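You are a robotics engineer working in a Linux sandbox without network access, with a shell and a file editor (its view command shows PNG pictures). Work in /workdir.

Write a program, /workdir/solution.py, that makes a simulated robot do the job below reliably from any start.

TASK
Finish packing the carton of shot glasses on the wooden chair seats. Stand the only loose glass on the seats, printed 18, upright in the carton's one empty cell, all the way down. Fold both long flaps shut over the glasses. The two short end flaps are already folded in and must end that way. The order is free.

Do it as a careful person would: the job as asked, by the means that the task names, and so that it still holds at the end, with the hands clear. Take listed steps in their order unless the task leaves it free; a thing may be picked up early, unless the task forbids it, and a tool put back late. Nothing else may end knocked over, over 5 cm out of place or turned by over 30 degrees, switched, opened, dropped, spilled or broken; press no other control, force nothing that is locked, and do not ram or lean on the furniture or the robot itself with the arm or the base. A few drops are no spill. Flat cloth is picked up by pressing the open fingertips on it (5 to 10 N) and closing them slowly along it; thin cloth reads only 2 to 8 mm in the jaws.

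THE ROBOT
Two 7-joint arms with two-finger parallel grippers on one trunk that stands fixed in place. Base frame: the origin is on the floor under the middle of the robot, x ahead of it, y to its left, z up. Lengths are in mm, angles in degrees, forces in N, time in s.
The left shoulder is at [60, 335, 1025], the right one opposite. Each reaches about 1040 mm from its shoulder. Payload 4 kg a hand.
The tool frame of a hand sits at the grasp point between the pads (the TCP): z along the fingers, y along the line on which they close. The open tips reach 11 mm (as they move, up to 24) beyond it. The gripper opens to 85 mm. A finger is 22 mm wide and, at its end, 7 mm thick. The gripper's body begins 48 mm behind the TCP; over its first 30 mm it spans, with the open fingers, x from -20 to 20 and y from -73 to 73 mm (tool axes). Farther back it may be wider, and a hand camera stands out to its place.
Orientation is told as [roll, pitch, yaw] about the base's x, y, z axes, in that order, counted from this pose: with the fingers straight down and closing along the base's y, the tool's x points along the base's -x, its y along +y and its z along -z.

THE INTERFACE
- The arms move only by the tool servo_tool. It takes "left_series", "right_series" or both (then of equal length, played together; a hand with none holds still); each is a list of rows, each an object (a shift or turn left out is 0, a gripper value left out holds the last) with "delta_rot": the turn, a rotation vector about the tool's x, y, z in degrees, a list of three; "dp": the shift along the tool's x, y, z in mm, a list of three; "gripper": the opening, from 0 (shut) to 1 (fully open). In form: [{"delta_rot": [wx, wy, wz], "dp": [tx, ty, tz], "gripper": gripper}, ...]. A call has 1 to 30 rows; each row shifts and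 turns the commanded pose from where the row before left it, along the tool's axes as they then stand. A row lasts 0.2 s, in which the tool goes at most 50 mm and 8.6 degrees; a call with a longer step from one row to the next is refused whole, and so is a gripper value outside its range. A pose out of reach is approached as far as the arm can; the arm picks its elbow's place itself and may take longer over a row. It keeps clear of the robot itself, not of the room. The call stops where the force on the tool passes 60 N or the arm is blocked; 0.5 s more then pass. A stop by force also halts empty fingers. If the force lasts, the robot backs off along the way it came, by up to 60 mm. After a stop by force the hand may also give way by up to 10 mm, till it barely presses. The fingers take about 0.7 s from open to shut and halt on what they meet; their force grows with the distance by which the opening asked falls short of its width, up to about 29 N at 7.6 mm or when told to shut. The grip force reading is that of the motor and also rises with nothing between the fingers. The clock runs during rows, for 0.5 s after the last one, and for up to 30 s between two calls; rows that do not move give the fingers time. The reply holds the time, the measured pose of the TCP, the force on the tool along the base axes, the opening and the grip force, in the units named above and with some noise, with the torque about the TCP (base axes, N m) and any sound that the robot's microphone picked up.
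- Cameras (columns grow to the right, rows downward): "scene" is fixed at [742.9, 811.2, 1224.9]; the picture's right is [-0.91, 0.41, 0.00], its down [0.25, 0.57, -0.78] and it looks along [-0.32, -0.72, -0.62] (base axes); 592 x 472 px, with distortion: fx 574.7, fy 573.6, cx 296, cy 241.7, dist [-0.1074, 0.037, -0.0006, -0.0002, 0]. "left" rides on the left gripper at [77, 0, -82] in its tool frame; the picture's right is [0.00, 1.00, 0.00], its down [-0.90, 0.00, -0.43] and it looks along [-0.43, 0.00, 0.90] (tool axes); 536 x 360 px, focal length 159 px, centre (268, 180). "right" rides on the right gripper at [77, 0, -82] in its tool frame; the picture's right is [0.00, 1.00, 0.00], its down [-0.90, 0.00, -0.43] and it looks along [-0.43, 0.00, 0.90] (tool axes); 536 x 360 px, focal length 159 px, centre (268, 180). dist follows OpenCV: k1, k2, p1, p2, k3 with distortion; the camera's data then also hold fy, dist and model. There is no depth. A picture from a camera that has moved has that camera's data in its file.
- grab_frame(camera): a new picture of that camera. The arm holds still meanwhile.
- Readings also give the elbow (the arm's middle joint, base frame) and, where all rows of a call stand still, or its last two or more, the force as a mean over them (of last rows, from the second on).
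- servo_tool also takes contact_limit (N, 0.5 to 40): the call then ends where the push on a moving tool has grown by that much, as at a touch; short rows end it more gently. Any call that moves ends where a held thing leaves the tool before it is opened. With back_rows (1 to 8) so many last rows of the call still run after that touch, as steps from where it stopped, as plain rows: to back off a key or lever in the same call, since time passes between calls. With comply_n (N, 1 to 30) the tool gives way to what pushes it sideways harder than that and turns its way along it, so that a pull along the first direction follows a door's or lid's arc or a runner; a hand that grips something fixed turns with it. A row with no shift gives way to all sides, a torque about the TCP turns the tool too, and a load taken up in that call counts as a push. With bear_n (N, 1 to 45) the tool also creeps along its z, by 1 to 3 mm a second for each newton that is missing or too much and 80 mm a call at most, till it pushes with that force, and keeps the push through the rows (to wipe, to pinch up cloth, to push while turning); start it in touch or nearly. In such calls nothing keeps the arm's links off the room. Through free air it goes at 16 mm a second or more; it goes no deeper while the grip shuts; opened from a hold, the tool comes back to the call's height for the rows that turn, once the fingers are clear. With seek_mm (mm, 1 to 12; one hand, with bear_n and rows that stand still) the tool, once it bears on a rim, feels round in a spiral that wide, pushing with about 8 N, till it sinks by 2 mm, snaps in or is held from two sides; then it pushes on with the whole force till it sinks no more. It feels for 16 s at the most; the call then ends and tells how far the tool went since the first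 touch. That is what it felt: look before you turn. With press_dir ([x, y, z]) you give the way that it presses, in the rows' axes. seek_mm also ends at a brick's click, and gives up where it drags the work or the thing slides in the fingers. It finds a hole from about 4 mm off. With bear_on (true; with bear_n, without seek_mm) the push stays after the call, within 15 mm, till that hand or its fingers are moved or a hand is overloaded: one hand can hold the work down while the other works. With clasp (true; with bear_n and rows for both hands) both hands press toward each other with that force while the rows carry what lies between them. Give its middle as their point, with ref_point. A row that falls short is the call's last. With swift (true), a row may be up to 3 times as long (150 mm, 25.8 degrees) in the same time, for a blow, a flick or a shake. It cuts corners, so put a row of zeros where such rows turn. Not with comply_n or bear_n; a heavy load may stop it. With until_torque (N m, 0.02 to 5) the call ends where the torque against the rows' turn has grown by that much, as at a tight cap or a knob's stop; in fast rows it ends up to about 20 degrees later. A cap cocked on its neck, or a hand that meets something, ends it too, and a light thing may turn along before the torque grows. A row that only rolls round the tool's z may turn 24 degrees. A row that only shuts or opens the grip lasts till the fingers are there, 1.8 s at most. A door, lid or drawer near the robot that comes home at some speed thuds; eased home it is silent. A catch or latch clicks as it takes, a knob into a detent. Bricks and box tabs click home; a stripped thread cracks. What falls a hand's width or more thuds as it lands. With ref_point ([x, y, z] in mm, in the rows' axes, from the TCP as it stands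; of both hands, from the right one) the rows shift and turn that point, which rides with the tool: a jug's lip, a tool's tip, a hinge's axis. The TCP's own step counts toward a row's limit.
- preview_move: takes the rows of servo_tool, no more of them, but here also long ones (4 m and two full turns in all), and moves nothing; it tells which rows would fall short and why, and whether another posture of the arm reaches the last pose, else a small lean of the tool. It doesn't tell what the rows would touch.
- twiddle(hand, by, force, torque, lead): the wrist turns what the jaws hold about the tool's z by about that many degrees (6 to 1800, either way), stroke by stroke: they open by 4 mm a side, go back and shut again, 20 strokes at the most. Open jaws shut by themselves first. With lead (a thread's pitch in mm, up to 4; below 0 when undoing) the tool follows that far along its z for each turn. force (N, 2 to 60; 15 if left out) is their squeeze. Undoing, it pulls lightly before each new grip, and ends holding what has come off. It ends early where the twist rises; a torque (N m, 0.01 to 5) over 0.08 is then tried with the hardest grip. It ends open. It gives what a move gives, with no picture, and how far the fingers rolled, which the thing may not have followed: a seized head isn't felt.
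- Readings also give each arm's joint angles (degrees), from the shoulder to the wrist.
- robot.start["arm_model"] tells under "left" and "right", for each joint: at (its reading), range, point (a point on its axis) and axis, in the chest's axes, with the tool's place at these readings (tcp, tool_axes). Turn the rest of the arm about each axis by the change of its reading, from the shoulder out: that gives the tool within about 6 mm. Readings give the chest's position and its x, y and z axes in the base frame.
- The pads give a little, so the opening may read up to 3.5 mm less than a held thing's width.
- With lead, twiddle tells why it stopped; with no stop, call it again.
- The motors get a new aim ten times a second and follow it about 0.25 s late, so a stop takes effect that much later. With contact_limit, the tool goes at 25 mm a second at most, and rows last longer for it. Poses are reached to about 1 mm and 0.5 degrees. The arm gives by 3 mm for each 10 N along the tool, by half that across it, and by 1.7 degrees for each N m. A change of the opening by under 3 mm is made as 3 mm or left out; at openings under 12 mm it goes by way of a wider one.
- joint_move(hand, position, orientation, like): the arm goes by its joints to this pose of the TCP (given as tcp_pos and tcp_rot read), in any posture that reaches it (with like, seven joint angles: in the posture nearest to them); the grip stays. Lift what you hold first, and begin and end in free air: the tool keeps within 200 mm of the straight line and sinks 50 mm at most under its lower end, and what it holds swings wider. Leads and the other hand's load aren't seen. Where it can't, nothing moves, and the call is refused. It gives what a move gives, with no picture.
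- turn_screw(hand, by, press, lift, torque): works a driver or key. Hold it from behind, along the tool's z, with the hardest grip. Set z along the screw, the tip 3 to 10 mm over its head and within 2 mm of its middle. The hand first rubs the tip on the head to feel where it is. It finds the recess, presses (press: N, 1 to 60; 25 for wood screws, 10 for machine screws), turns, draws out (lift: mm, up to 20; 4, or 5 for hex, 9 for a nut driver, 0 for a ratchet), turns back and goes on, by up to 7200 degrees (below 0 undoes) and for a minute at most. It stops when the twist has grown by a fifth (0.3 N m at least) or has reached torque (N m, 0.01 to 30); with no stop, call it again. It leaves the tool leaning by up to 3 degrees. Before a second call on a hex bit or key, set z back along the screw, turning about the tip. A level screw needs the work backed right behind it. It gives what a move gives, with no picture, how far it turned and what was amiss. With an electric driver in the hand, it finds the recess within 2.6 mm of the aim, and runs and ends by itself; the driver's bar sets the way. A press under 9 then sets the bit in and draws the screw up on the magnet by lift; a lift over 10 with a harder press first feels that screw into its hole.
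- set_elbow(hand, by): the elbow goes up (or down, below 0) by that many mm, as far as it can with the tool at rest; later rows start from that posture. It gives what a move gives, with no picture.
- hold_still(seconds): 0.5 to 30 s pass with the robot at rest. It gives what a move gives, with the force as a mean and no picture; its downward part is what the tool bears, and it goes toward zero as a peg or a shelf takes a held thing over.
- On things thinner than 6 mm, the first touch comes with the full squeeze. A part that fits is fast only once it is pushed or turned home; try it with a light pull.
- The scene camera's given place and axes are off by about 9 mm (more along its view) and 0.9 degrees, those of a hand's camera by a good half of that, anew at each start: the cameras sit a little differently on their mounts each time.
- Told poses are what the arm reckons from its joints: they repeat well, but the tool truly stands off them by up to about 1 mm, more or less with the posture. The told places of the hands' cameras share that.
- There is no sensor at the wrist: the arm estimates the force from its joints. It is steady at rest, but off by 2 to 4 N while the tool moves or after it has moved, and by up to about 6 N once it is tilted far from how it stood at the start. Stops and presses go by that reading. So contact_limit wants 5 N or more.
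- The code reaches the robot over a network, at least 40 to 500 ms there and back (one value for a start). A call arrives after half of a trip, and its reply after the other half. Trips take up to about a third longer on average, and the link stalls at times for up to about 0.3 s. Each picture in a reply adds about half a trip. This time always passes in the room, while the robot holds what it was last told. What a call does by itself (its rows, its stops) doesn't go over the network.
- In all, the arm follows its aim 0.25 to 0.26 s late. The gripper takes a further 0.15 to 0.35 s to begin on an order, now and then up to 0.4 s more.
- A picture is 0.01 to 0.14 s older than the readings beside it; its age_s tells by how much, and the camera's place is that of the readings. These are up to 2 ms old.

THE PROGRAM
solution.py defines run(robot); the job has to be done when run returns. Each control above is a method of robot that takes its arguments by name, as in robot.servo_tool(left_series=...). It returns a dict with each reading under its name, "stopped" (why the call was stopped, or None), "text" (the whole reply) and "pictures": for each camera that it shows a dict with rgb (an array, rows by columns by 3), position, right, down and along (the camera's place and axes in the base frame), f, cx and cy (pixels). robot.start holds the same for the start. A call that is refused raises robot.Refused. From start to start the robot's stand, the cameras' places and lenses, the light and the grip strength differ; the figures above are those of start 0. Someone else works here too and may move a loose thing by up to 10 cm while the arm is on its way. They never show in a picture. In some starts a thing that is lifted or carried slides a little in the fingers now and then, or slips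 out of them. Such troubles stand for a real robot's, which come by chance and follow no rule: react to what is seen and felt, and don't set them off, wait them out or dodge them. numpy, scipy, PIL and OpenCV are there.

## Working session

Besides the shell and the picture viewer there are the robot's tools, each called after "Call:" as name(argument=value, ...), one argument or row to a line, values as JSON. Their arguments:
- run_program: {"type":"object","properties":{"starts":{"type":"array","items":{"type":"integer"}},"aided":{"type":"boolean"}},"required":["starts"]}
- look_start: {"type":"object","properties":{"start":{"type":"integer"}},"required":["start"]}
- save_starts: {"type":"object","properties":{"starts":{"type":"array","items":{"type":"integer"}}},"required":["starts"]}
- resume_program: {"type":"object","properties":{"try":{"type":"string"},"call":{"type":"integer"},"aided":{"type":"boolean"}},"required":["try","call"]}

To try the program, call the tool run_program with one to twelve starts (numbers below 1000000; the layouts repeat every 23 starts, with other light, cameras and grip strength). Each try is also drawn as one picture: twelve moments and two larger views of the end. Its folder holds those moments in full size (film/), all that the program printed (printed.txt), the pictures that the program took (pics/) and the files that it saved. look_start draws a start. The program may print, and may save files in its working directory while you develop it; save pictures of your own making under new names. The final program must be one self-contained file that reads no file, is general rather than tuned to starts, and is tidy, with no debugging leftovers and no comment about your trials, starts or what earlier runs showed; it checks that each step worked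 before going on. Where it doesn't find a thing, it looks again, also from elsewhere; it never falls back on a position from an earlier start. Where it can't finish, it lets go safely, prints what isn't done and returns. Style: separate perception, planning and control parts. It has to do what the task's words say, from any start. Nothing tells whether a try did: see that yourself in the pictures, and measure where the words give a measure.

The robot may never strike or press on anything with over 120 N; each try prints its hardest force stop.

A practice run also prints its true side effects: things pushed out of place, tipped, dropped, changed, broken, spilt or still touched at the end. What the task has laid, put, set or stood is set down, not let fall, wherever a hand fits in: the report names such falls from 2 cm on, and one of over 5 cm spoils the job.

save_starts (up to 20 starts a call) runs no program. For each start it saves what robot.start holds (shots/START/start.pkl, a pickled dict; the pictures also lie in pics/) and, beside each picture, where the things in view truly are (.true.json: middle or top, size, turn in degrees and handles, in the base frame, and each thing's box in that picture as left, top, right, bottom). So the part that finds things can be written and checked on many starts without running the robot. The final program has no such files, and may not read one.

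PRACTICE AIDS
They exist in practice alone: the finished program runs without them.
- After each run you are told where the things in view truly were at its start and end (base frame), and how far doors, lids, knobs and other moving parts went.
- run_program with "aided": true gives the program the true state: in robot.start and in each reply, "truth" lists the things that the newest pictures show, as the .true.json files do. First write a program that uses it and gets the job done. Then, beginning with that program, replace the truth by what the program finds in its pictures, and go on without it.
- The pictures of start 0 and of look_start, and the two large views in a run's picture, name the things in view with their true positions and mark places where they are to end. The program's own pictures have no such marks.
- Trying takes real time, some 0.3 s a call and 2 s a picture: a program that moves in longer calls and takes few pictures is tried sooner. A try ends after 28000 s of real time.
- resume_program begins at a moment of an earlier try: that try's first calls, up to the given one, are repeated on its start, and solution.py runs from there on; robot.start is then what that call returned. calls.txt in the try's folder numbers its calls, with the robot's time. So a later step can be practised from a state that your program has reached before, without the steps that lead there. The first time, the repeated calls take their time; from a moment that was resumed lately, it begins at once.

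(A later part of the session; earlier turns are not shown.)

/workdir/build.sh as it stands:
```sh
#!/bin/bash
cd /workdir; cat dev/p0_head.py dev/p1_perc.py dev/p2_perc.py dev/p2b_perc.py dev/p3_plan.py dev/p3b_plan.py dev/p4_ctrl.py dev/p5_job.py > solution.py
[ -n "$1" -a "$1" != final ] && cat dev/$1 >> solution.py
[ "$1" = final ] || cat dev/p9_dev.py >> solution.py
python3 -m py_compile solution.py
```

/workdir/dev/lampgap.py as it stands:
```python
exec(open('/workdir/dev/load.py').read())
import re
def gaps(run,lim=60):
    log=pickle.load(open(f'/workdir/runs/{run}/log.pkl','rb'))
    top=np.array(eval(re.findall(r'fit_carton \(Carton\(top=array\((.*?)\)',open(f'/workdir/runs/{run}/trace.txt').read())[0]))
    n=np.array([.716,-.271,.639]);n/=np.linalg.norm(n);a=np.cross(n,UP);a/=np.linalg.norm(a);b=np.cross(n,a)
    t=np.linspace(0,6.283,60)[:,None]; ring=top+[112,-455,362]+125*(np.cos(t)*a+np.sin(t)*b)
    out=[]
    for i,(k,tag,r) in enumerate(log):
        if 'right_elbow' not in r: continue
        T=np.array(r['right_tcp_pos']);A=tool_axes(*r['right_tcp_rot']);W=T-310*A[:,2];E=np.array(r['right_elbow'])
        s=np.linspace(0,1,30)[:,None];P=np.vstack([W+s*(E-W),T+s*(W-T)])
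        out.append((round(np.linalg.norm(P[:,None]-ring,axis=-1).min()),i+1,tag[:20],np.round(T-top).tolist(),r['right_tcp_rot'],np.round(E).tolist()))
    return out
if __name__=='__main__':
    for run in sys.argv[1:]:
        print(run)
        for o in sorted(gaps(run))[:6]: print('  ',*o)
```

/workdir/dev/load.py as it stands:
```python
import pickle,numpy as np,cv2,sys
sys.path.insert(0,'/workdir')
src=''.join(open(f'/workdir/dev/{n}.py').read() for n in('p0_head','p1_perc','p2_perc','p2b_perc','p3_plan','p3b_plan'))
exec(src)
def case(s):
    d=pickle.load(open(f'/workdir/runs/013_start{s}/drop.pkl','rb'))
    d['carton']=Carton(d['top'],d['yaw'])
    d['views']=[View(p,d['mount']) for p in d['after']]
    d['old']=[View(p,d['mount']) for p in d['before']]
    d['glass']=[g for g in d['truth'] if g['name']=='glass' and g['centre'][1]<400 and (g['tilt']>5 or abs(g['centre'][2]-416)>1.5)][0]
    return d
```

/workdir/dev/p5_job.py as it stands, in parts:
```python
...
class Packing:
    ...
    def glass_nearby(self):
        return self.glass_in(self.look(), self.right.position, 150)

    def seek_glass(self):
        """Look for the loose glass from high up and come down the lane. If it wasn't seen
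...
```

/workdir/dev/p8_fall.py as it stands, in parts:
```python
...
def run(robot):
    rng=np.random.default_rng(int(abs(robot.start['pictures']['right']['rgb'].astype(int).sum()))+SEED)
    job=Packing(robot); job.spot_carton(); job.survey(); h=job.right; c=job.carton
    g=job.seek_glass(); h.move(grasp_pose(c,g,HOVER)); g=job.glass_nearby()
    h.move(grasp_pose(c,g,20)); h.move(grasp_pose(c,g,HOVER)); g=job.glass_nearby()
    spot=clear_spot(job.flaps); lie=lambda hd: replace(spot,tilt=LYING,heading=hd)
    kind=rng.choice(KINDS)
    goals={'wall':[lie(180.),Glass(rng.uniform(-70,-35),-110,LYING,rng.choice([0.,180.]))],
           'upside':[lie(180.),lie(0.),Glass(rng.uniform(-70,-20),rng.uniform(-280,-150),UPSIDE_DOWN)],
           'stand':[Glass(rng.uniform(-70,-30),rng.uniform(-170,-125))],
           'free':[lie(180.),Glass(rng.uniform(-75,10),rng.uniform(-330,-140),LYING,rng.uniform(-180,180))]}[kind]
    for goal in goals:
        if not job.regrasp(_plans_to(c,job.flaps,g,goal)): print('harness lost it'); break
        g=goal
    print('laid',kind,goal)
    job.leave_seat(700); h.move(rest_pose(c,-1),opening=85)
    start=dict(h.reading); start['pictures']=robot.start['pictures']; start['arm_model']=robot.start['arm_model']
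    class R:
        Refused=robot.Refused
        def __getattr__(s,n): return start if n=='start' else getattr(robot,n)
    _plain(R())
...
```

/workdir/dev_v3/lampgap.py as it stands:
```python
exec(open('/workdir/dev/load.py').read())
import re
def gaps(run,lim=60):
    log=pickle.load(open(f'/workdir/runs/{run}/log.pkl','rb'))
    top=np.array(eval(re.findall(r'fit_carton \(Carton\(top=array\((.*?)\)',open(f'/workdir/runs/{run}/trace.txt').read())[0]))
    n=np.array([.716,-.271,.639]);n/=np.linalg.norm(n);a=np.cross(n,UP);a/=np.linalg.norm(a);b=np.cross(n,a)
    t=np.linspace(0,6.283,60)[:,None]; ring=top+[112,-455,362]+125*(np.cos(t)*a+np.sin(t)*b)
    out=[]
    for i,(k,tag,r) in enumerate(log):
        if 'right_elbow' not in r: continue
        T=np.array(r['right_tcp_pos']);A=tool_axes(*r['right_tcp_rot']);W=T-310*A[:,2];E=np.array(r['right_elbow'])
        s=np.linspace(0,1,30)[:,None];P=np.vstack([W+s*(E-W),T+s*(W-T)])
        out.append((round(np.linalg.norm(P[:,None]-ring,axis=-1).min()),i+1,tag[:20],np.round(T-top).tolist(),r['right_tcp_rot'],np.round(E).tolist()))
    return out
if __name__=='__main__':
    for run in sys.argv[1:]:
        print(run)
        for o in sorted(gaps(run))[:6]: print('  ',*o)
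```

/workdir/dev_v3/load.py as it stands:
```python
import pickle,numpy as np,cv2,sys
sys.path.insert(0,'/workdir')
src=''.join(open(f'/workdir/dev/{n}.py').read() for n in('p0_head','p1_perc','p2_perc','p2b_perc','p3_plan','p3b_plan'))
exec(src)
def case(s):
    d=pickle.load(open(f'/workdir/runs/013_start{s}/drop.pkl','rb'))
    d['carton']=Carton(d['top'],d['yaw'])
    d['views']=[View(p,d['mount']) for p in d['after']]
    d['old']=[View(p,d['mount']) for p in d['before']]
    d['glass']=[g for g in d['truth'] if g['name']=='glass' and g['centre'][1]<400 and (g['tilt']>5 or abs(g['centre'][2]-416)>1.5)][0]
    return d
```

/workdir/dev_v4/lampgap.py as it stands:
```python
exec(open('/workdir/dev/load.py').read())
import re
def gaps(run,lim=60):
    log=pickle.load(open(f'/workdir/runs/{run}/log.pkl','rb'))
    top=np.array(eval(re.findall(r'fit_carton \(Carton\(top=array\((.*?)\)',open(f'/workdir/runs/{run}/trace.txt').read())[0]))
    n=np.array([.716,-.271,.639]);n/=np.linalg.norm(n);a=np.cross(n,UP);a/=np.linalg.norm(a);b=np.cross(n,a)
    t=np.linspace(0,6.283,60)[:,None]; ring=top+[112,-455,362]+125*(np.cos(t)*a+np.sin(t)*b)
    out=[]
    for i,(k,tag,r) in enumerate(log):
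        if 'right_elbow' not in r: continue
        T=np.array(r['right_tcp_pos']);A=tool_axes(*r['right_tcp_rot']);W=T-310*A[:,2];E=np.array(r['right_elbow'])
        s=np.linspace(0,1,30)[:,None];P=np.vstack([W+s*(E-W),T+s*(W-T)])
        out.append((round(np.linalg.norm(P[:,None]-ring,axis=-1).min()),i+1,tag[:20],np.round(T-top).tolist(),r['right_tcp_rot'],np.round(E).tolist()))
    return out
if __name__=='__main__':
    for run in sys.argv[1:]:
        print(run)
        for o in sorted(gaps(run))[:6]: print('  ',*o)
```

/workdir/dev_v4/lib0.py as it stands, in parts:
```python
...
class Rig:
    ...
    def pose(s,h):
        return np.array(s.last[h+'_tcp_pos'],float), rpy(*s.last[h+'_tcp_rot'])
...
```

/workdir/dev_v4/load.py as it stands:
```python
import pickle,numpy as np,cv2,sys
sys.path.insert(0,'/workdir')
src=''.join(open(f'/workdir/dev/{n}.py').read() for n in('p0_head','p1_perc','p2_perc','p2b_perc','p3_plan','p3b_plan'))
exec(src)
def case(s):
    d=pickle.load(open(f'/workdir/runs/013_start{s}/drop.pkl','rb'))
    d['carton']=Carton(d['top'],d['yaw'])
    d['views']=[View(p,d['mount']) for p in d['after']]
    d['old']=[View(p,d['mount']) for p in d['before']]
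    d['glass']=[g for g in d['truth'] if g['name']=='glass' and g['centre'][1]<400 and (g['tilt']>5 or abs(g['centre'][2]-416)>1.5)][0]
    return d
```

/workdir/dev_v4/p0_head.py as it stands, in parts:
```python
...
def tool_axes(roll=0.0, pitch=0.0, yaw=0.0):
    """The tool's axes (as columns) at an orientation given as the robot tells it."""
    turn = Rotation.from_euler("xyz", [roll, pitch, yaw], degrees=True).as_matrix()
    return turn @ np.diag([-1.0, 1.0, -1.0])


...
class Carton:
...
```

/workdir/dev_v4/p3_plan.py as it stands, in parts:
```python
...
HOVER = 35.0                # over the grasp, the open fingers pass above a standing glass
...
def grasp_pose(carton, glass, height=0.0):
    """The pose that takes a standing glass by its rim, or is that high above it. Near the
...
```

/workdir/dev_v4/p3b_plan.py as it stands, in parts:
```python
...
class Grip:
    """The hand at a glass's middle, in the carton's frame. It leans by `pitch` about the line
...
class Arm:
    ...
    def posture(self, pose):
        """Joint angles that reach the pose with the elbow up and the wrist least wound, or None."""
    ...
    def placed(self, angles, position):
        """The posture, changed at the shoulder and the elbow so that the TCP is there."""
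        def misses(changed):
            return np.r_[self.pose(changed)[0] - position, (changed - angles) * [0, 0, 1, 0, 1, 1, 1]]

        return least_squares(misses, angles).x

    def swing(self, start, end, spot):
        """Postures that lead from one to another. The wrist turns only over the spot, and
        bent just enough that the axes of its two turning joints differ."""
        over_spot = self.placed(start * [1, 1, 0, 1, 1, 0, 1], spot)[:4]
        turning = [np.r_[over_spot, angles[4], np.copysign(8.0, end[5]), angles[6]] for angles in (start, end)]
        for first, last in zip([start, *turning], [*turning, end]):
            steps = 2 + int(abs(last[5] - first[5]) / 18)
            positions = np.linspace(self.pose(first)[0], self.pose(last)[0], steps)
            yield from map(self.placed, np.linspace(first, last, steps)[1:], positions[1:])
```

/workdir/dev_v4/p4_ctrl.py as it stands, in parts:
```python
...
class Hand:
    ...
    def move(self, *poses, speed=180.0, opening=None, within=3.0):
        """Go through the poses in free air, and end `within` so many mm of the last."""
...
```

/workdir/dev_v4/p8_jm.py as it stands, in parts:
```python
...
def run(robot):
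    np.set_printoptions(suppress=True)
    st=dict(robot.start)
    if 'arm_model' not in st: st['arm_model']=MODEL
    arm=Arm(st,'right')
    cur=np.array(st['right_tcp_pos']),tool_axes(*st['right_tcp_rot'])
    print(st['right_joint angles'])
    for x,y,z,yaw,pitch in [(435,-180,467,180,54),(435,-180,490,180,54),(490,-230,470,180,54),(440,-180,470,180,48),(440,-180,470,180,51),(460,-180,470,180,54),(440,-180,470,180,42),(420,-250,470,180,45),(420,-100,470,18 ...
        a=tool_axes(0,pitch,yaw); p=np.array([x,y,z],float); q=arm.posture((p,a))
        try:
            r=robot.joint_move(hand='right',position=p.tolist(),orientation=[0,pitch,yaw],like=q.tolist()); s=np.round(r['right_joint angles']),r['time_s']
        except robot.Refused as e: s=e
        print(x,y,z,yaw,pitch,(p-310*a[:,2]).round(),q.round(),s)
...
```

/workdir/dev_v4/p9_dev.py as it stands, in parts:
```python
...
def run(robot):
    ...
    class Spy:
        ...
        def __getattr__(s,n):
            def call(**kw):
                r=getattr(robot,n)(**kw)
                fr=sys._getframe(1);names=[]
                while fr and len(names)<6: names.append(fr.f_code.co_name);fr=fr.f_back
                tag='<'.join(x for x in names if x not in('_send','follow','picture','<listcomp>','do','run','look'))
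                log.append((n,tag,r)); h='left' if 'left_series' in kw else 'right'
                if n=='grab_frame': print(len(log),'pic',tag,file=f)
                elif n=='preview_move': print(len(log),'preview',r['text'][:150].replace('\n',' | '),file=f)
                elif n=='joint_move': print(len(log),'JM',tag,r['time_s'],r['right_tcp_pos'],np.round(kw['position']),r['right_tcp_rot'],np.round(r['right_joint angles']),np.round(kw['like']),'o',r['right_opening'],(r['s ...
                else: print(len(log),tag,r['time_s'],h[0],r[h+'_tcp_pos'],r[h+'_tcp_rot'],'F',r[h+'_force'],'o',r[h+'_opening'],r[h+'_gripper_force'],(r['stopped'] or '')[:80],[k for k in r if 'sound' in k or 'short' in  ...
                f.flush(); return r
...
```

```bash
cd /workdir; for s in 17 21 22; do echo == $s; awk '/regrasp (False|True)/{print; exit} {print}' runs/032_start$s/trace.txt | tail -n 17 | cut -c1-200; done; python3 dev/lampgap.py 032_start7 032_start10 032_start17 032_start21 | cut -c1-150 | grep -A2 start; ls runs/032_start7 runs/011_start40
```

```text
== 17
31 JM swing_to<swing_to<lower_to<regrasp<w 56.0 [485.0, -227.5, 478.8] [ 485. -228.  479.] [-2.5, 25.8, 125.8] [ 32.  84.   2. 101. -70. -26. -17.] [ 32.  84.   1. 101. -69. -26. -17.] o 48.0 
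32 JM swing_to<swing_to<lower_to<regrasp<w 57.6 [476.5, -188.1, 480.7] [ 476. -188.  480.] [-3.3, 9.1, 118.4] [ 25.  80.   0. 100. -69.  -9. -17.] [ 25.  80.   0. 100. -69.  -9. -17.] o 48.0 
33 JM swing_to<swing_to<lower_to<regrasp<w 59.3 [467.8, -147.8, 481.7] [ 467. -148.  482.] [-2.0, -7.3, 112.9] [ 19.  79.  -0.  96. -70.   8. -17.] [ 19.  79.   0.  96. -69.   8. -17.] o 48.0 
34 JM swing_to<swing_to<lower_to<regrasp<w 61.0 [522.1, -214.2, 483.4] [ 522. -215.  484.] [-6.6, 8.1, 111.9] [ 19.  80.   0.  96. -69.  -8. -17.] [ 19.  79.  -0.  96. -70.  -8. -17.] o 48.0 
35 JM swing_to<swing_to<lower_to<regrasp<w 62.0 [522.2, -214.2, 483.7] [ 522. -215.  484.] [-6.7, 8.1, 112.4] [ 18.  80.  -0.  96. -68.  -9. -17.] [ 19.  79.  -0.  96. -69.  -8. -17.] o 48.0 
36 JM swing_to<swing_to<lower_to<regrasp<w 63.4 [512.2, -232.2, 481.1] [ 513. -232.  481.] [-5.6, 19.4, 118.3] [ 26.  82.   2.  99. -68. -19. -18.] [ 25.  82.  -0.  99. -69. -20. -17.] o 48.0 
37 JM swing_to<swing_to<lower_to<regrasp<w 64.8 [503.0, -249.3, 478.4] [ 503. -249.  479.] [-4.0, 30.8, 125.4] [ 31.  86.   1. 100. -68. -32. -18.] [ 30.  86.  -0. 100. -69. -33. -17.] o 48.0 
38 JM swing_to<swing_to<lower_to<regrasp<w 66.2 [493.1, -266.7, 476.7] [ 493. -267.  477.] [0.2, 41.8, 135.0] [ 37.  91.   1. 100. -69. -44. -17.] [ 36.  91.  -0. 101. -69. -45. -17.] o 48.0 
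39 feel_down<lower_to<regrasp<w 71.1 r [493.2, -252.6, 421.9] [-0.1, 42.2, 134.7] F [-1.2, -1.3, -0.8] o 48.0 20.8 stopped in row 22 (right hand): the force on the tool changed by as much as was  []
40 set_opening<regrasp<w 72.5 r [493.2, -252.6, 422.0] [-0.1, 42.2, 135.0] F [-0.7, -1.7, -1.8] o 84.8 0.0  []
41 move<regrasp<w 73.9 r [493.4, -269.6, 479.5] [-0.2, 42.1, 135.0] F [-1.0, -3.3, -1.3] o 84.8 0.1  []
42 JM swing_to<swing_to<regrasp<w 75.8 [485.0, -229.5, 480.4] [ 484. -230.  480.] [-3.3, 25.8, 125.4] [ 32.  84.   2. 102. -67. -26. -20.] [ 32.  84.   1. 102. -68. -27. -19.] o 84.8 
43 JM swing_to<swing_to<regrasp<w 77.4 [475.8, -189.2, 480.5] [ 475. -190.  481.] [-3.2, 9.5, 118.5] [ 25.  80.   0. 100. -68. -10. -18.] [ 25.  80.   1. 100. -68.  -9. -19.] o 84.8 
44 JM swing_to<swing_to<regrasp<w 79.1 [466.5, -148.3, 481.7] [ 467. -149.  482.] [-1.6, -7.2, 112.1] [ 19.  79.   1.  96. -69.   8. -18.] [ 19.  79.  -0.  96. -68.   8. -19.] o 84.8 
45 JM swing_to<swing_to<regrasp<w 87.4 [465.7, -213.2, 479.6] [ 466. -214.  480.] [-4.5, 1.5, 2.5] [ 18.  80.  -1.  96.  37.   8. 128.] [ 19.  79.  -0.  96.  30.   8. 134.] o 84.8 
46 JM swing_to<swing_to<regrasp<w 88.5 [494.7, -180.7, 479.8] [ 495. -182.  480.] [0.0, 0.0, -0.2] [ 15.  80.  -6.  92.  36.  10. 128.] [ 15.  80.  -5.  92.  30.   9. 134.] o 84.8 
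   = regrasp False
== 21
29 move<regrasp<w 53.6 r [485.9, -210.2, 476.1] [0.2, 41.9, 135.0] F [-0.3, 0.1, -4.1] o 47.6 40.4  []
30 JM swing_to<swing_to<lower_to<regrasp<w 55.4 [483.4, -186.7, 478.6] [ 483. -187.  479.] [-3.3, 25.3, 124.4] [ 36.  84.   1.  98. -81. -25. -10.] [ 36.  84.   0.  97. -82. -25.  -9.] o 47.6 
31 JM swing_to<swing_to<lower_to<regrasp<w 57.0 [479.0, -164.4, 480.1] [ 479. -165.  480.] [-4.0, 8.4, 115.9] [ 27.  80.  -1.  98. -82.  -9.  -9.] [ 27.  80.   0.  98. -82.  -9.  -9.] o 47.6 
32 JM swing_to<swing_to<lower_to<regrasp<w 58.9 [475.7, -142.0, 482.2] [ 475. -142.  482.] [-2.8, -7.8, 108.2] [ 18.  80.  -1.  96. -76.   7. -15.] [ 19.  79.   0.  96. -82.   8.  -9.] o 47.6 
33 JM swing_to<swing_to<lower_to<regrasp<w 60.7 [518.1, -216.8, 484.0] [ 518. -217.  483.] [-6.2, 7.7, 107.8] [ 19.  79.   0.  96. -76.  -8. -14.] [ 19.  79.  -0.  96. -76.  -8. -15.] o 47.6 
34 JM swing_to<swing_to<lower_to<regrasp<w 61.8 [514.9, -219.2, 483.3] [ 515. -219.  483.] [-5.6, 7.6, 107.8] [ 19.  79.   1.  96. -79.  -7. -12.] [ 19.  79.  -0.  96. -81.  -8.  -9.] o 47.6 
35 JM swing_to<swing_to<lower_to<regrasp<w 63.5 [500.3, -214.9, 479.4] [ 501. -214.  480.] [-4.2, 25.1, 119.9] [ 32.  83.   1.  97. -81. -25. -10.] [ 31.  83.  -0.  97. -81. -26.  -9.] o 47.6 
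36 JM swing_to<swing_to<lower_to<regrasp<w 65.2 [486.7, -209.8, 477.1] [ 487. -210.  477.] [-0.2, 41.9, 134.9] [ 44.  91.   0.  96. -81. -42. -10.] [ 43.  91.  -0.  95. -81. -43.  -9.] o 47.6 
37 feel_down<lower_to<regrasp<w 70.4 r [487.7, -196.1, 420.6] [0.3, 42.1, 135.1] F [-1.6, 1.0, -1.7] o 47.6 41.4 stopped in row 23 (right hand): the force on the tool changed by as much as was  []
38 set_opening<regrasp<w 71.8 r [487.1, -197.3, 420.7] [0.3, 42.1, 135.1] F [-0.8, 0.5, -2.2] o 85.2 0.0  []
39 move<regrasp<w 73.2 r [487.5, -214.6, 479.4] [0.3, 42.0, 135.1] F [-0.3, -0.6, -4.1] o 85.2 0.1  []
40 JM swing_to<swing_to<regrasp<w 75.1 [482.6, -190.9, 480.5] [ 483. -191.  480.] [-3.0, 25.6, 124.4] [ 36.  83.   1.  98. -82. -25. -10.] [ 36.  83.   0.  98. -81. -25. -10.] o 85.2 
41 JM swing_to<swing_to<regrasp<w 76.7 [479.0, -166.1, 481.0] [ 479. -166.  481.] [-4.0, 8.7, 116.1] [ 26.  80.  -1.  98. -81. -10.  -9.] [ 27.  80.   0.  98. -81.  -9. -10.] o 85.2 
42 JM swing_to<swing_to<regrasp<w 78.3 [475.0, -142.4, 481.8] [ 475. -142.  482.] [-2.9, -7.9, 108.4] [ 19.  80.   0.  96. -80.   8. -11.] [ 19.  79.  -0.  96. -81.   8. -10.] o 85.2 
43 JM swing_to<swing_to<regrasp<w 86.3 [465.9, -212.0, 480.3] [ 466. -213.  480.] [-4.6, 1.6, 2.7] [ 18.  80.  -1.  96.  36.   9. 129.] [ 19.  79.  -0.  96.  29.   8. 134.] o 85.2 
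44 JM swing_to<swing_to<regrasp<w 87.3 [495.7, -179.9, 479.7] [ 495. -180.  480.] [-0.3, 0.0, 0.2] [ 15.  80.  -6.  91.  35.  11. 129.] [ 16.  80.  -5.  92.  29.  10. 134.] o 85.2 
   = regrasp False
== 22
29 move<regrasp<w 54.2 r [485.8, -210.6, 476.8] [0.1, 41.9, 135.1] F [-1.9, 1.8, -1.2] o 47.5 31.5  []
30 JM swing_to<swing_to<lower_to<regrasp<w 56.1 [482.4, -187.7, 478.8] [ 482. -187.  479.] [-3.3, 25.3, 124.2] [ 36.  83.   1.  98. -81. -25. -10.] [ 36.  84.   0.  98. -81. -25. -10.] o 47.5 
31 JM swing_to<swing_to<lower_to<regrasp<w 57.7 [479.2, -164.8, 480.5] [ 479. -164.  481.] [-4.2, 8.7, 116.1] [ 26.  80.  -2.  98. -78. -11. -11.] [ 28.  80.   0.  98. -81.  -9. -10.] o 47.5 
32 JM swing_to<swing_to<lower_to<regrasp<w 59.4 [475.9, -140.5, 482.1] [ 476. -141.  482.] [-3.0, -8.2, 108.4] [ 18.  80.  -1.  96. -80.   8. -10.] [ 19.  79.  -0.  96. -81.   8. -10.] o 47.5 
33 JM swing_to<swing_to<lower_to<regrasp<w 61.3 [516.3, -216.8, 483.2] [ 516. -217.  483.] [-5.8, 7.9, 107.9] [ 20.  79.   1.  96. -80.  -7. -11.] [ 19.  79.  -0.  96. -80.  -8. -10.] o 47.5 
34 JM swing_to<swing_to<lower_to<regrasp<w 62.1 [516.1, -217.1, 482.9] [ 516. -217.  483.] [-5.8, 7.8, 107.8] [ 20.  80.   1.  96. -80.  -7. -11.] [ 19.  79.  -0.  96. -81.  -8. -10.] o 47.5 
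35 JM swing_to<swing_to<lower_to<regrasp<w 63.9 [500.6, -214.6, 479.8] [ 501. -214.  480.] [-4.2, 25.0, 119.6] [ 32.  83.   1.  97. -82. -25. -10.] [ 31.  83.  -0.  97. -81. -26. -10.] o 47.5 
36 JM swing_to<swing_to<lower_to<regrasp<w 65.6 [486.0, -211.0, 476.5] [ 486. -211.  477.] [0.1, 42.0, 135.1] [ 44.  91.   0.  96. -81. -42. -10.] [ 43.  91.  -0.  96. -81. -43. -10.] o 47.5 
37 feel_down<lower_to<regrasp<w 70.8 r [485.1, -196.9, 421.0] [0.1, 41.9, 135.1] F [1.7, 2.6, -2.2] o 47.5 31.5 stopped in row 22 (right hand): the force on the tool changed by as much as was  []
38 set_opening<regrasp<w 72.2 r [485.3, -197.0, 421.0] [0.1, 41.9, 135.1] F [2.0, 2.3, -2.6] o 85.3 0.1  []
39 move<regrasp<w 73.7 r [485.4, -214.1, 479.9] [0.1, 41.8, 135.1] F [-0.4, 2.1, -2.6] o 85.3 0.0  []
40 JM swing_to<swing_to<regrasp<w 75.5 [482.1, -189.9, 480.1] [ 482. -190.  481.] [-3.2, 25.3, 124.3] [ 36.  83.   1.  98. -81. -25. -11.] [ 36.  83.   0.  98. -81. -25. -10.] o 85.3 
41 JM swing_to<swing_to<regrasp<w 77.2 [478.6, -166.3, 481.3] [ 479. -166.  481.] [-3.8, 8.7, 115.8] [ 27.  80.  -0.  98. -83.  -9.  -8.] [ 27.  80.   0.  98. -81.  -9. -10.] o 85.3 
42 JM swing_to<swing_to<regrasp<w 78.8 [475.6, -140.9, 482.5] [ 475. -141.  482.] [-3.0, -8.1, 108.5] [ 19.  79.  -0.  96. -80.   8. -11.] [ 19.  79.  -0.  96. -81.   8. -10.] o 85.3 
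43 JM swing_to<swing_to<regrasp<w 86.8 [466.3, -211.1, 479.7] [ 466. -211.  480.] [-4.6, 1.4, 2.6] [ 19.  80.  -1.  96.  34.   8. 130.] [ 19.  79.  -0.  96.  29.   8. 135.] o 85.3 
44 JM swing_to<swing_to<regrasp<w 87.9 [496.3, -178.9, 479.9] [ 496. -179.  480.] [0.1, 0.0, -0.1] [ 15.  80.  -6.  91.  34.  10. 131.] [ 16.  80.  -5.  91.  29.  10. 135.] o 85.3 
   = regrasp False
032_start7
   101 63 move<regrasp<w [-62.0, -139.0, 29.0] [0.0, -41.9, 89.9] [468.0, -227.0, 1021.0]
   101 120 swing_to<swing_to<lo [-61.0, -136.0, 20.0] [-0.1, -42.0, 91.0] [467.0, -222.0, 1012.0]
--
032_start10
   97 62 move<regrasp<w [-49.0, -140.0, 29.0] [-0.1, -42.0, 90.4] [468.0, -226.0, 1024.0]
   102 59 swing_to<swing_to<lo [-50.0, -135.0, 18.0] [-0.1, -42.1, 89.8] [466.0, -220.0, 1013.0]
--
032_start17
   128 17 move<<module> [-51.0, -320.0, 39.0] [0.0, -0.1, 0.1] [463.0, -244.0, 1110.0]
   130 65 move<grasp<pack_glas [-42.0, -373.0, 40.0] [-0.2, -7.3, -84.6] [450.0, -196.0, 1109.0]
--
032_start21
   101 1 move<survey [26.0, -274.0, 280.0] [0.1, 0.0, 0.0] [414.0, -328.0, 1253.0]
   123 22 set_opening<regrasp< [-48.0, -320.0, 39.0] [0.0, 0.1, -0.1] [465.0, -251.0, 1108.0]
runs/011_start40:
calls.txt
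film
film.png
log.pkl
pics
printed.txt
solution.py
trace.txt

runs/032_start7:
calls.txt
film
film.png
log.pkl
pics
printed.txt
solution.py
trace.txt
```

```bash
cd /workdir; python3 - <<'E'
p=open('/workdir/dev/p9_dev.py').read()
p=p.replace("                r=getattr(robot,n)(**kw)\n","""                try: r=getattr(robot,n)(**kw)
                except robot.Refused as e: print('REFUSED',n,e,np.round(kw.get('position',0)),np.round(kw.get('orientation',0)),np.round(kw.get('like',0)),file=f,flush=True); raise
""")
open('/workdir/dev/p9_dev.py','w').write(p)
p=open('/workdir/dev/p8_jm.py').read()
i=p.index("    print(st['right_joint angles'])"); j=p.index('MODEL={')
p=p[:i]+'''    q0=np.array(st['right_joint angles']); print(q0)
    def go(q):
        p,a=arm.pose(q); o=Rotation.from_matrix(a@tool_axes()).as_euler('xyz',degrees=True)
        try:
            r=robot.joint_move(hand='right',position=p.tolist(),orientation=o.tolist(),like=q.tolist()); s=np.round(r['right_joint angles']),r['time_s']
        except robot.Refused as e: s=e
        print(q.round(),p.round(),o.round(),s); return isinstance(s,tuple)
    for yaw,pitch in((-45,-46),(0,-46),(45,-46)):
        print(yaw,pitch,arm.posture(Grip(np.array([-45,-284.,-45]),yaw,0,pitch).pose(Carton(np.array([540,120,451.]),0.),1.0)).round())
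    base=q0[:4]
    for w in [(160,8,-13),(150,8,-13),(140,8,-13),(120,8,-13),(100,8,-13)]:
        if go(np.r_[base,w]): go(q0)
    for w in [(-20,8,-15),(30,8,-15),(80,8,-15),(120,8,-15),(160,8,-13)]: go(np.r_[base,w])
'''+p[j:]
open('/workdir/dev/p8_jm.py','w').write(p)
E
grep -n "" runs/032_start21/calls.txt | sed -n 30,34p; ./build.sh p8_jm.py
```

```text
30:30 55.4 s joint_move
31:31 57.0 s joint_move
32:32 58.9 s joint_move
33:33 60.7 s joint_move
34:34 61.8 s joint_move
```

Call:
resume_program(
  try="032_start21",
  call=32,
  aided=true,
)

```text
start 21: the program ran to its end; ended at 141 s after 13 calls; force stops 0; side effects: glass is still touched; picture: runs/033_start21/film.png
truly, at the start (base frame, mm): glass middle [490.0, -200.0, 413.0], turned -180.0 degrees; carton B second row middle cell top [512.0, 120.0, 385.0], turned 180.0 degrees; carton b wide flap middle [540.0, 18.0, 499.0], turned to 112.0 degrees (shut 0.0, open 170.0); carton b narrow flap middle [540.0, 216.0, 483.0], turned to 112.0 degrees (shut 0.0, open 170.0); ring light head middle [652.0, -335.0, 813.0], turned to 0.0 degrees (shut -55.0, open 8.0); smallest bag pack middle [733.0, 325.0, 438.0]; right wooden chair middle [660.0, -239.0, 495.0], turned 178.0 degrees; short bag pack middle [720.0, 320.0, 422.0], turned -94.0 degrees; ring light middle [678.0, -308.0, 556.0], turned 180.0 degrees; medium bag pack middle [710.0, 317.0, 406.0], turned -88.0 degrees; long bag pack middle [706.0, 315.0, 390.0], turned -92.0 degrees; ring light power button middle [634.0, -322.0, 406.0], slid to -0.0 (shut 0.0, open 2.0); left wooden chair middle [678.0, 184.0, 495.0], turned 178.0 degrees; glass middle [568.0, 65.0, 416.0], turned -115.0 degrees; glass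 middle [513.0, 65.0, 416.0], turned -173.0 degrees; glass middle [623.0, 65.0, 416.0], turned -33.0 degrees
truly, at the end (base frame, mm): glass middle [540.0, -175.0, 476.0], turned 42.0 degrees; carton B second row middle cell top [512.0, 120.0, 385.0], turned 180.0 degrees; carton b wide flap middle [540.0, 18.0, 499.0], turned to 112.0 degrees (shut 0.0, open 170.0); carton b narrow flap middle [540.0, 216.0, 483.0], turned to 112.0 degrees (shut 0.0, open 170.0); right wooden chair middle [660.0, -239.0, 495.0], turned 178.0 degrees; ring light power button middle [634.0, -322.0, 406.0], slid to -0.0 (shut 0.0, open 2.0); ring light middle [678.0, -308.0, 556.0], turned 180.0 degrees; glass middle [513.0, 65.0, 416.0], turned -173.0 degrees; glass middle [568.0, 65.0, 416.0], turned -115.0 degrees; glass middle [458.0, 65.0, 416.0], turned -18.0 degrees; glass middle [623.0, 65.0, 416.0], turned -33.0 degrees; divider middle [540.0, 120.0, 413.0], turned -180.0 degrees; glass middle [568.0, 120.0, 416.0], turned -118.0 degrees; carton middle [540.0, 120.0, 416.0], turned 180.0 degrees; carton b near dust flap middle [449.0, 120.0, 450.0], turned to -0.0 degrees (shut 0.0, open 125.0); carton b far dust flap middle [631.0, 120.0, 450.0], turned to -0.0 degrees (shut 0.0, open 125.0)
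truly, parts that move: carton b wide flap turns from 0 (shut) to 170 (open) degrees: 112 at the start, 112 to 112 on the way, 112 at the end; carton b narrow flap turns from 0 (shut) to 170 (open) degrees: 112 at the start, 112 to 112 on the way, 112 at the end; ring light head turns from -55 (shut) to 8 (open) degrees: 0 at the start, 0 to 0 on the way, 0 at the end; ring light power button slides from 0 (shut) to 2 (open) mm: -0 at the start, -0 to -0 on the way, -0 at the end; carton b near dust flap turns from 0 (shut) to 125 (open) degrees: -0 at the start, -0 to -0 on the way, -0 at the end; carton b far dust flap turns from 0 (shut) to 125 (open) degrees: -0 at the start, -0 to -0 on the way, -0 at the end
[ 18.1  79.5  -1.2  96.  -75.6   6.9 -14.9]
-45 -46 [50. 94.  1. 87. 86. 45. -1.]
0 -46 [ 36. 100.   0. 111. 154.  73. -19.]
45 -46 [  -3.   98.    0.  109. -144.   67.   22.]
[ 18.  80.  -1.  96. 160.   8. -13.] [ 538. -175.  486.] [  5. -11. -15.] it found no way there; nothing moved
[ 18.  80.  -1.  96. 150.   8. -13.] [ 537. -182.  485.] [  6. -10. -25.] it found no way there; nothing moved
[ 18.  80.  -1.  96. 140.   8. -13.] [ 535. -189.  485.] [  6. -10. -36.] (array([ 17.,  80.,  -3.,  96., 135.,   9.,  -6.]), 71.8)
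[ 18.  80.  -1.  96. -76.   7. -15.] [ 475. -142.  482.] [ -3.  -8. 108.] (array([ 18.,  80.,  -2.,  96., -72.,   7., -18.]), 84.0)
[ 18.  80.  -1.  96. 120.   8. -13.] [ 527. -202.  484.] [  7.  -8. -55.] (array([ 18.,  80.,  -1.,  96., 119.,   8., -13.]), 95.2)
[ 18.  80.  -1.  96. -76.   7. -15.] [ 475. -142.  482.] [ -3.  -8. 108.] (array([ 18.,  80.,  -2.,  96., -69.,   6., -21.]), 106.5)
[ 18.  80.  -1.  96. 100.   8. -13.] [ 515. -211.  483.] [  6.  -6. -75.] (array([ 18.,  80.,  -2.,  96.,  98.,   9., -11.]), 115.8)
[ 18.  80.  -1.  96. -76.   7. -15.] [ 475. -142.  482.] [ -3.  -8. 108.] (array([ 18.,  80.,  -1.,  96., -74.,   7., -16.]), 125.3)
[ 18.  80.  -1.  96. -20.   8. -15.] [ 452. -171.  480.] [ -1.  -5. 164.] (array([ 18.,  80.,  -1.,  96., -23.,   8., -12.]), 128.8)
[ 18.  80.  -1.  96.  30.   8. -15.] [ 466. -205.  479.] [   2.   -3. -147.] (array([ 18.,  80.,  -1.,  96.,  24.,   8., -10.]), 132.1)
[ 18.  80.  -1.  96.  80.   8. -15.] [ 501. -216.  481.] [  6.  -5. -97.] (array([ 19.,  80.,   0.,  96.,  77.,   6., -12.]), 135.4)
[ 18.  80.  -1.  96. 120.   8. -15.] [ 527. -202.  484.] [  7.  -8. -58.] (array([ 18.,  80.,  -2.,  96., 119.,   8., -14.]), 138.2)
[ 18.  80.  -1.  96. 160.   8. -13.] [ 538. -175.  486.] [  5. -11. -15.] (array([ 17.,  80.,  -3.,  96., 153.,   8.,  -5.]), 140.9)
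```

```bash
cd /workdir; python3 - <<'E'
p=open('dev/p3b_plan.py').read()
i=p.index('        over_spot = self.placed')
p=p[:i]+'''        over_spot = self.placed(start * [1, 1, 0, 1, 1, 0, 1], spot)[:4]
        turns = np.linspace(start[4::2], end[4::2], 2 + int(np.abs(end - start)[4::2].max() / 60))
        turning = [np.r_[over_spot, forearm, np.copysign(8.0, end[5]), hand] for forearm, hand in turns]
        for first, last in zip([start, *turning], [*turning, end]):
            steps = 2 + int(abs(last[5] - first[5]) / 18)
            positions = np.linspace(self.pose(first)[0], self.pose(last)[0], steps)
            yield from map(self.placed, np.linspace(first, last, steps)[1:], positions[1:])


'''
open('dev/p3b_plan.py','w').write(p)
for n in('p8_fall','p8_lay'):
    p=open(f'dev/{n}.py').read()
    p=p.replace("h.move(grasp_pose(c,g,HOVER)); g=job.glass_nearby()\n    h.move(grasp_pose(c,g,20)); h.move(grasp_pose(c,g,HOVER)); g=job.glass_nearby()","h.move(grasp_pose(c,g,HOVER)); g=job.glass_nearby() or job.seek_glass()\n    h.move(grasp_pose(c,g,HOVER),grasp_pose(c,g,20)); h.move(grasp_pose(c,g,HOVER)); g=job.glass_nearby() or job.seek_glass()")
    open(f'dev/{n}.py','w').write(p)
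E
sed -i "s/^KINDS=.*/KINDS=['wall','upside','upside']; SEED=1/" dev/p8_fall.py; ./build.sh p8_fall.py; cat > rep2.py <<'E'
import sys,glob,re
for d in sorted(glob.glob(f'runs/{sys.argv[1]}_start*'),key=lambda s:int(s.split('start')[1])):
    t=open(d+'/trace.txt').read().split('\n'); print(d,len(t))
    for x in t:
        if 'REFUSED' in x or '= regrasp' in x or '= find_fallen' in x or 'left the tool' in x or 'blocked' in x or '= is_seated' in x: print('   ',re.sub(r'np.float64','',x.strip())[:170])
E
```

```text
(no output)
```

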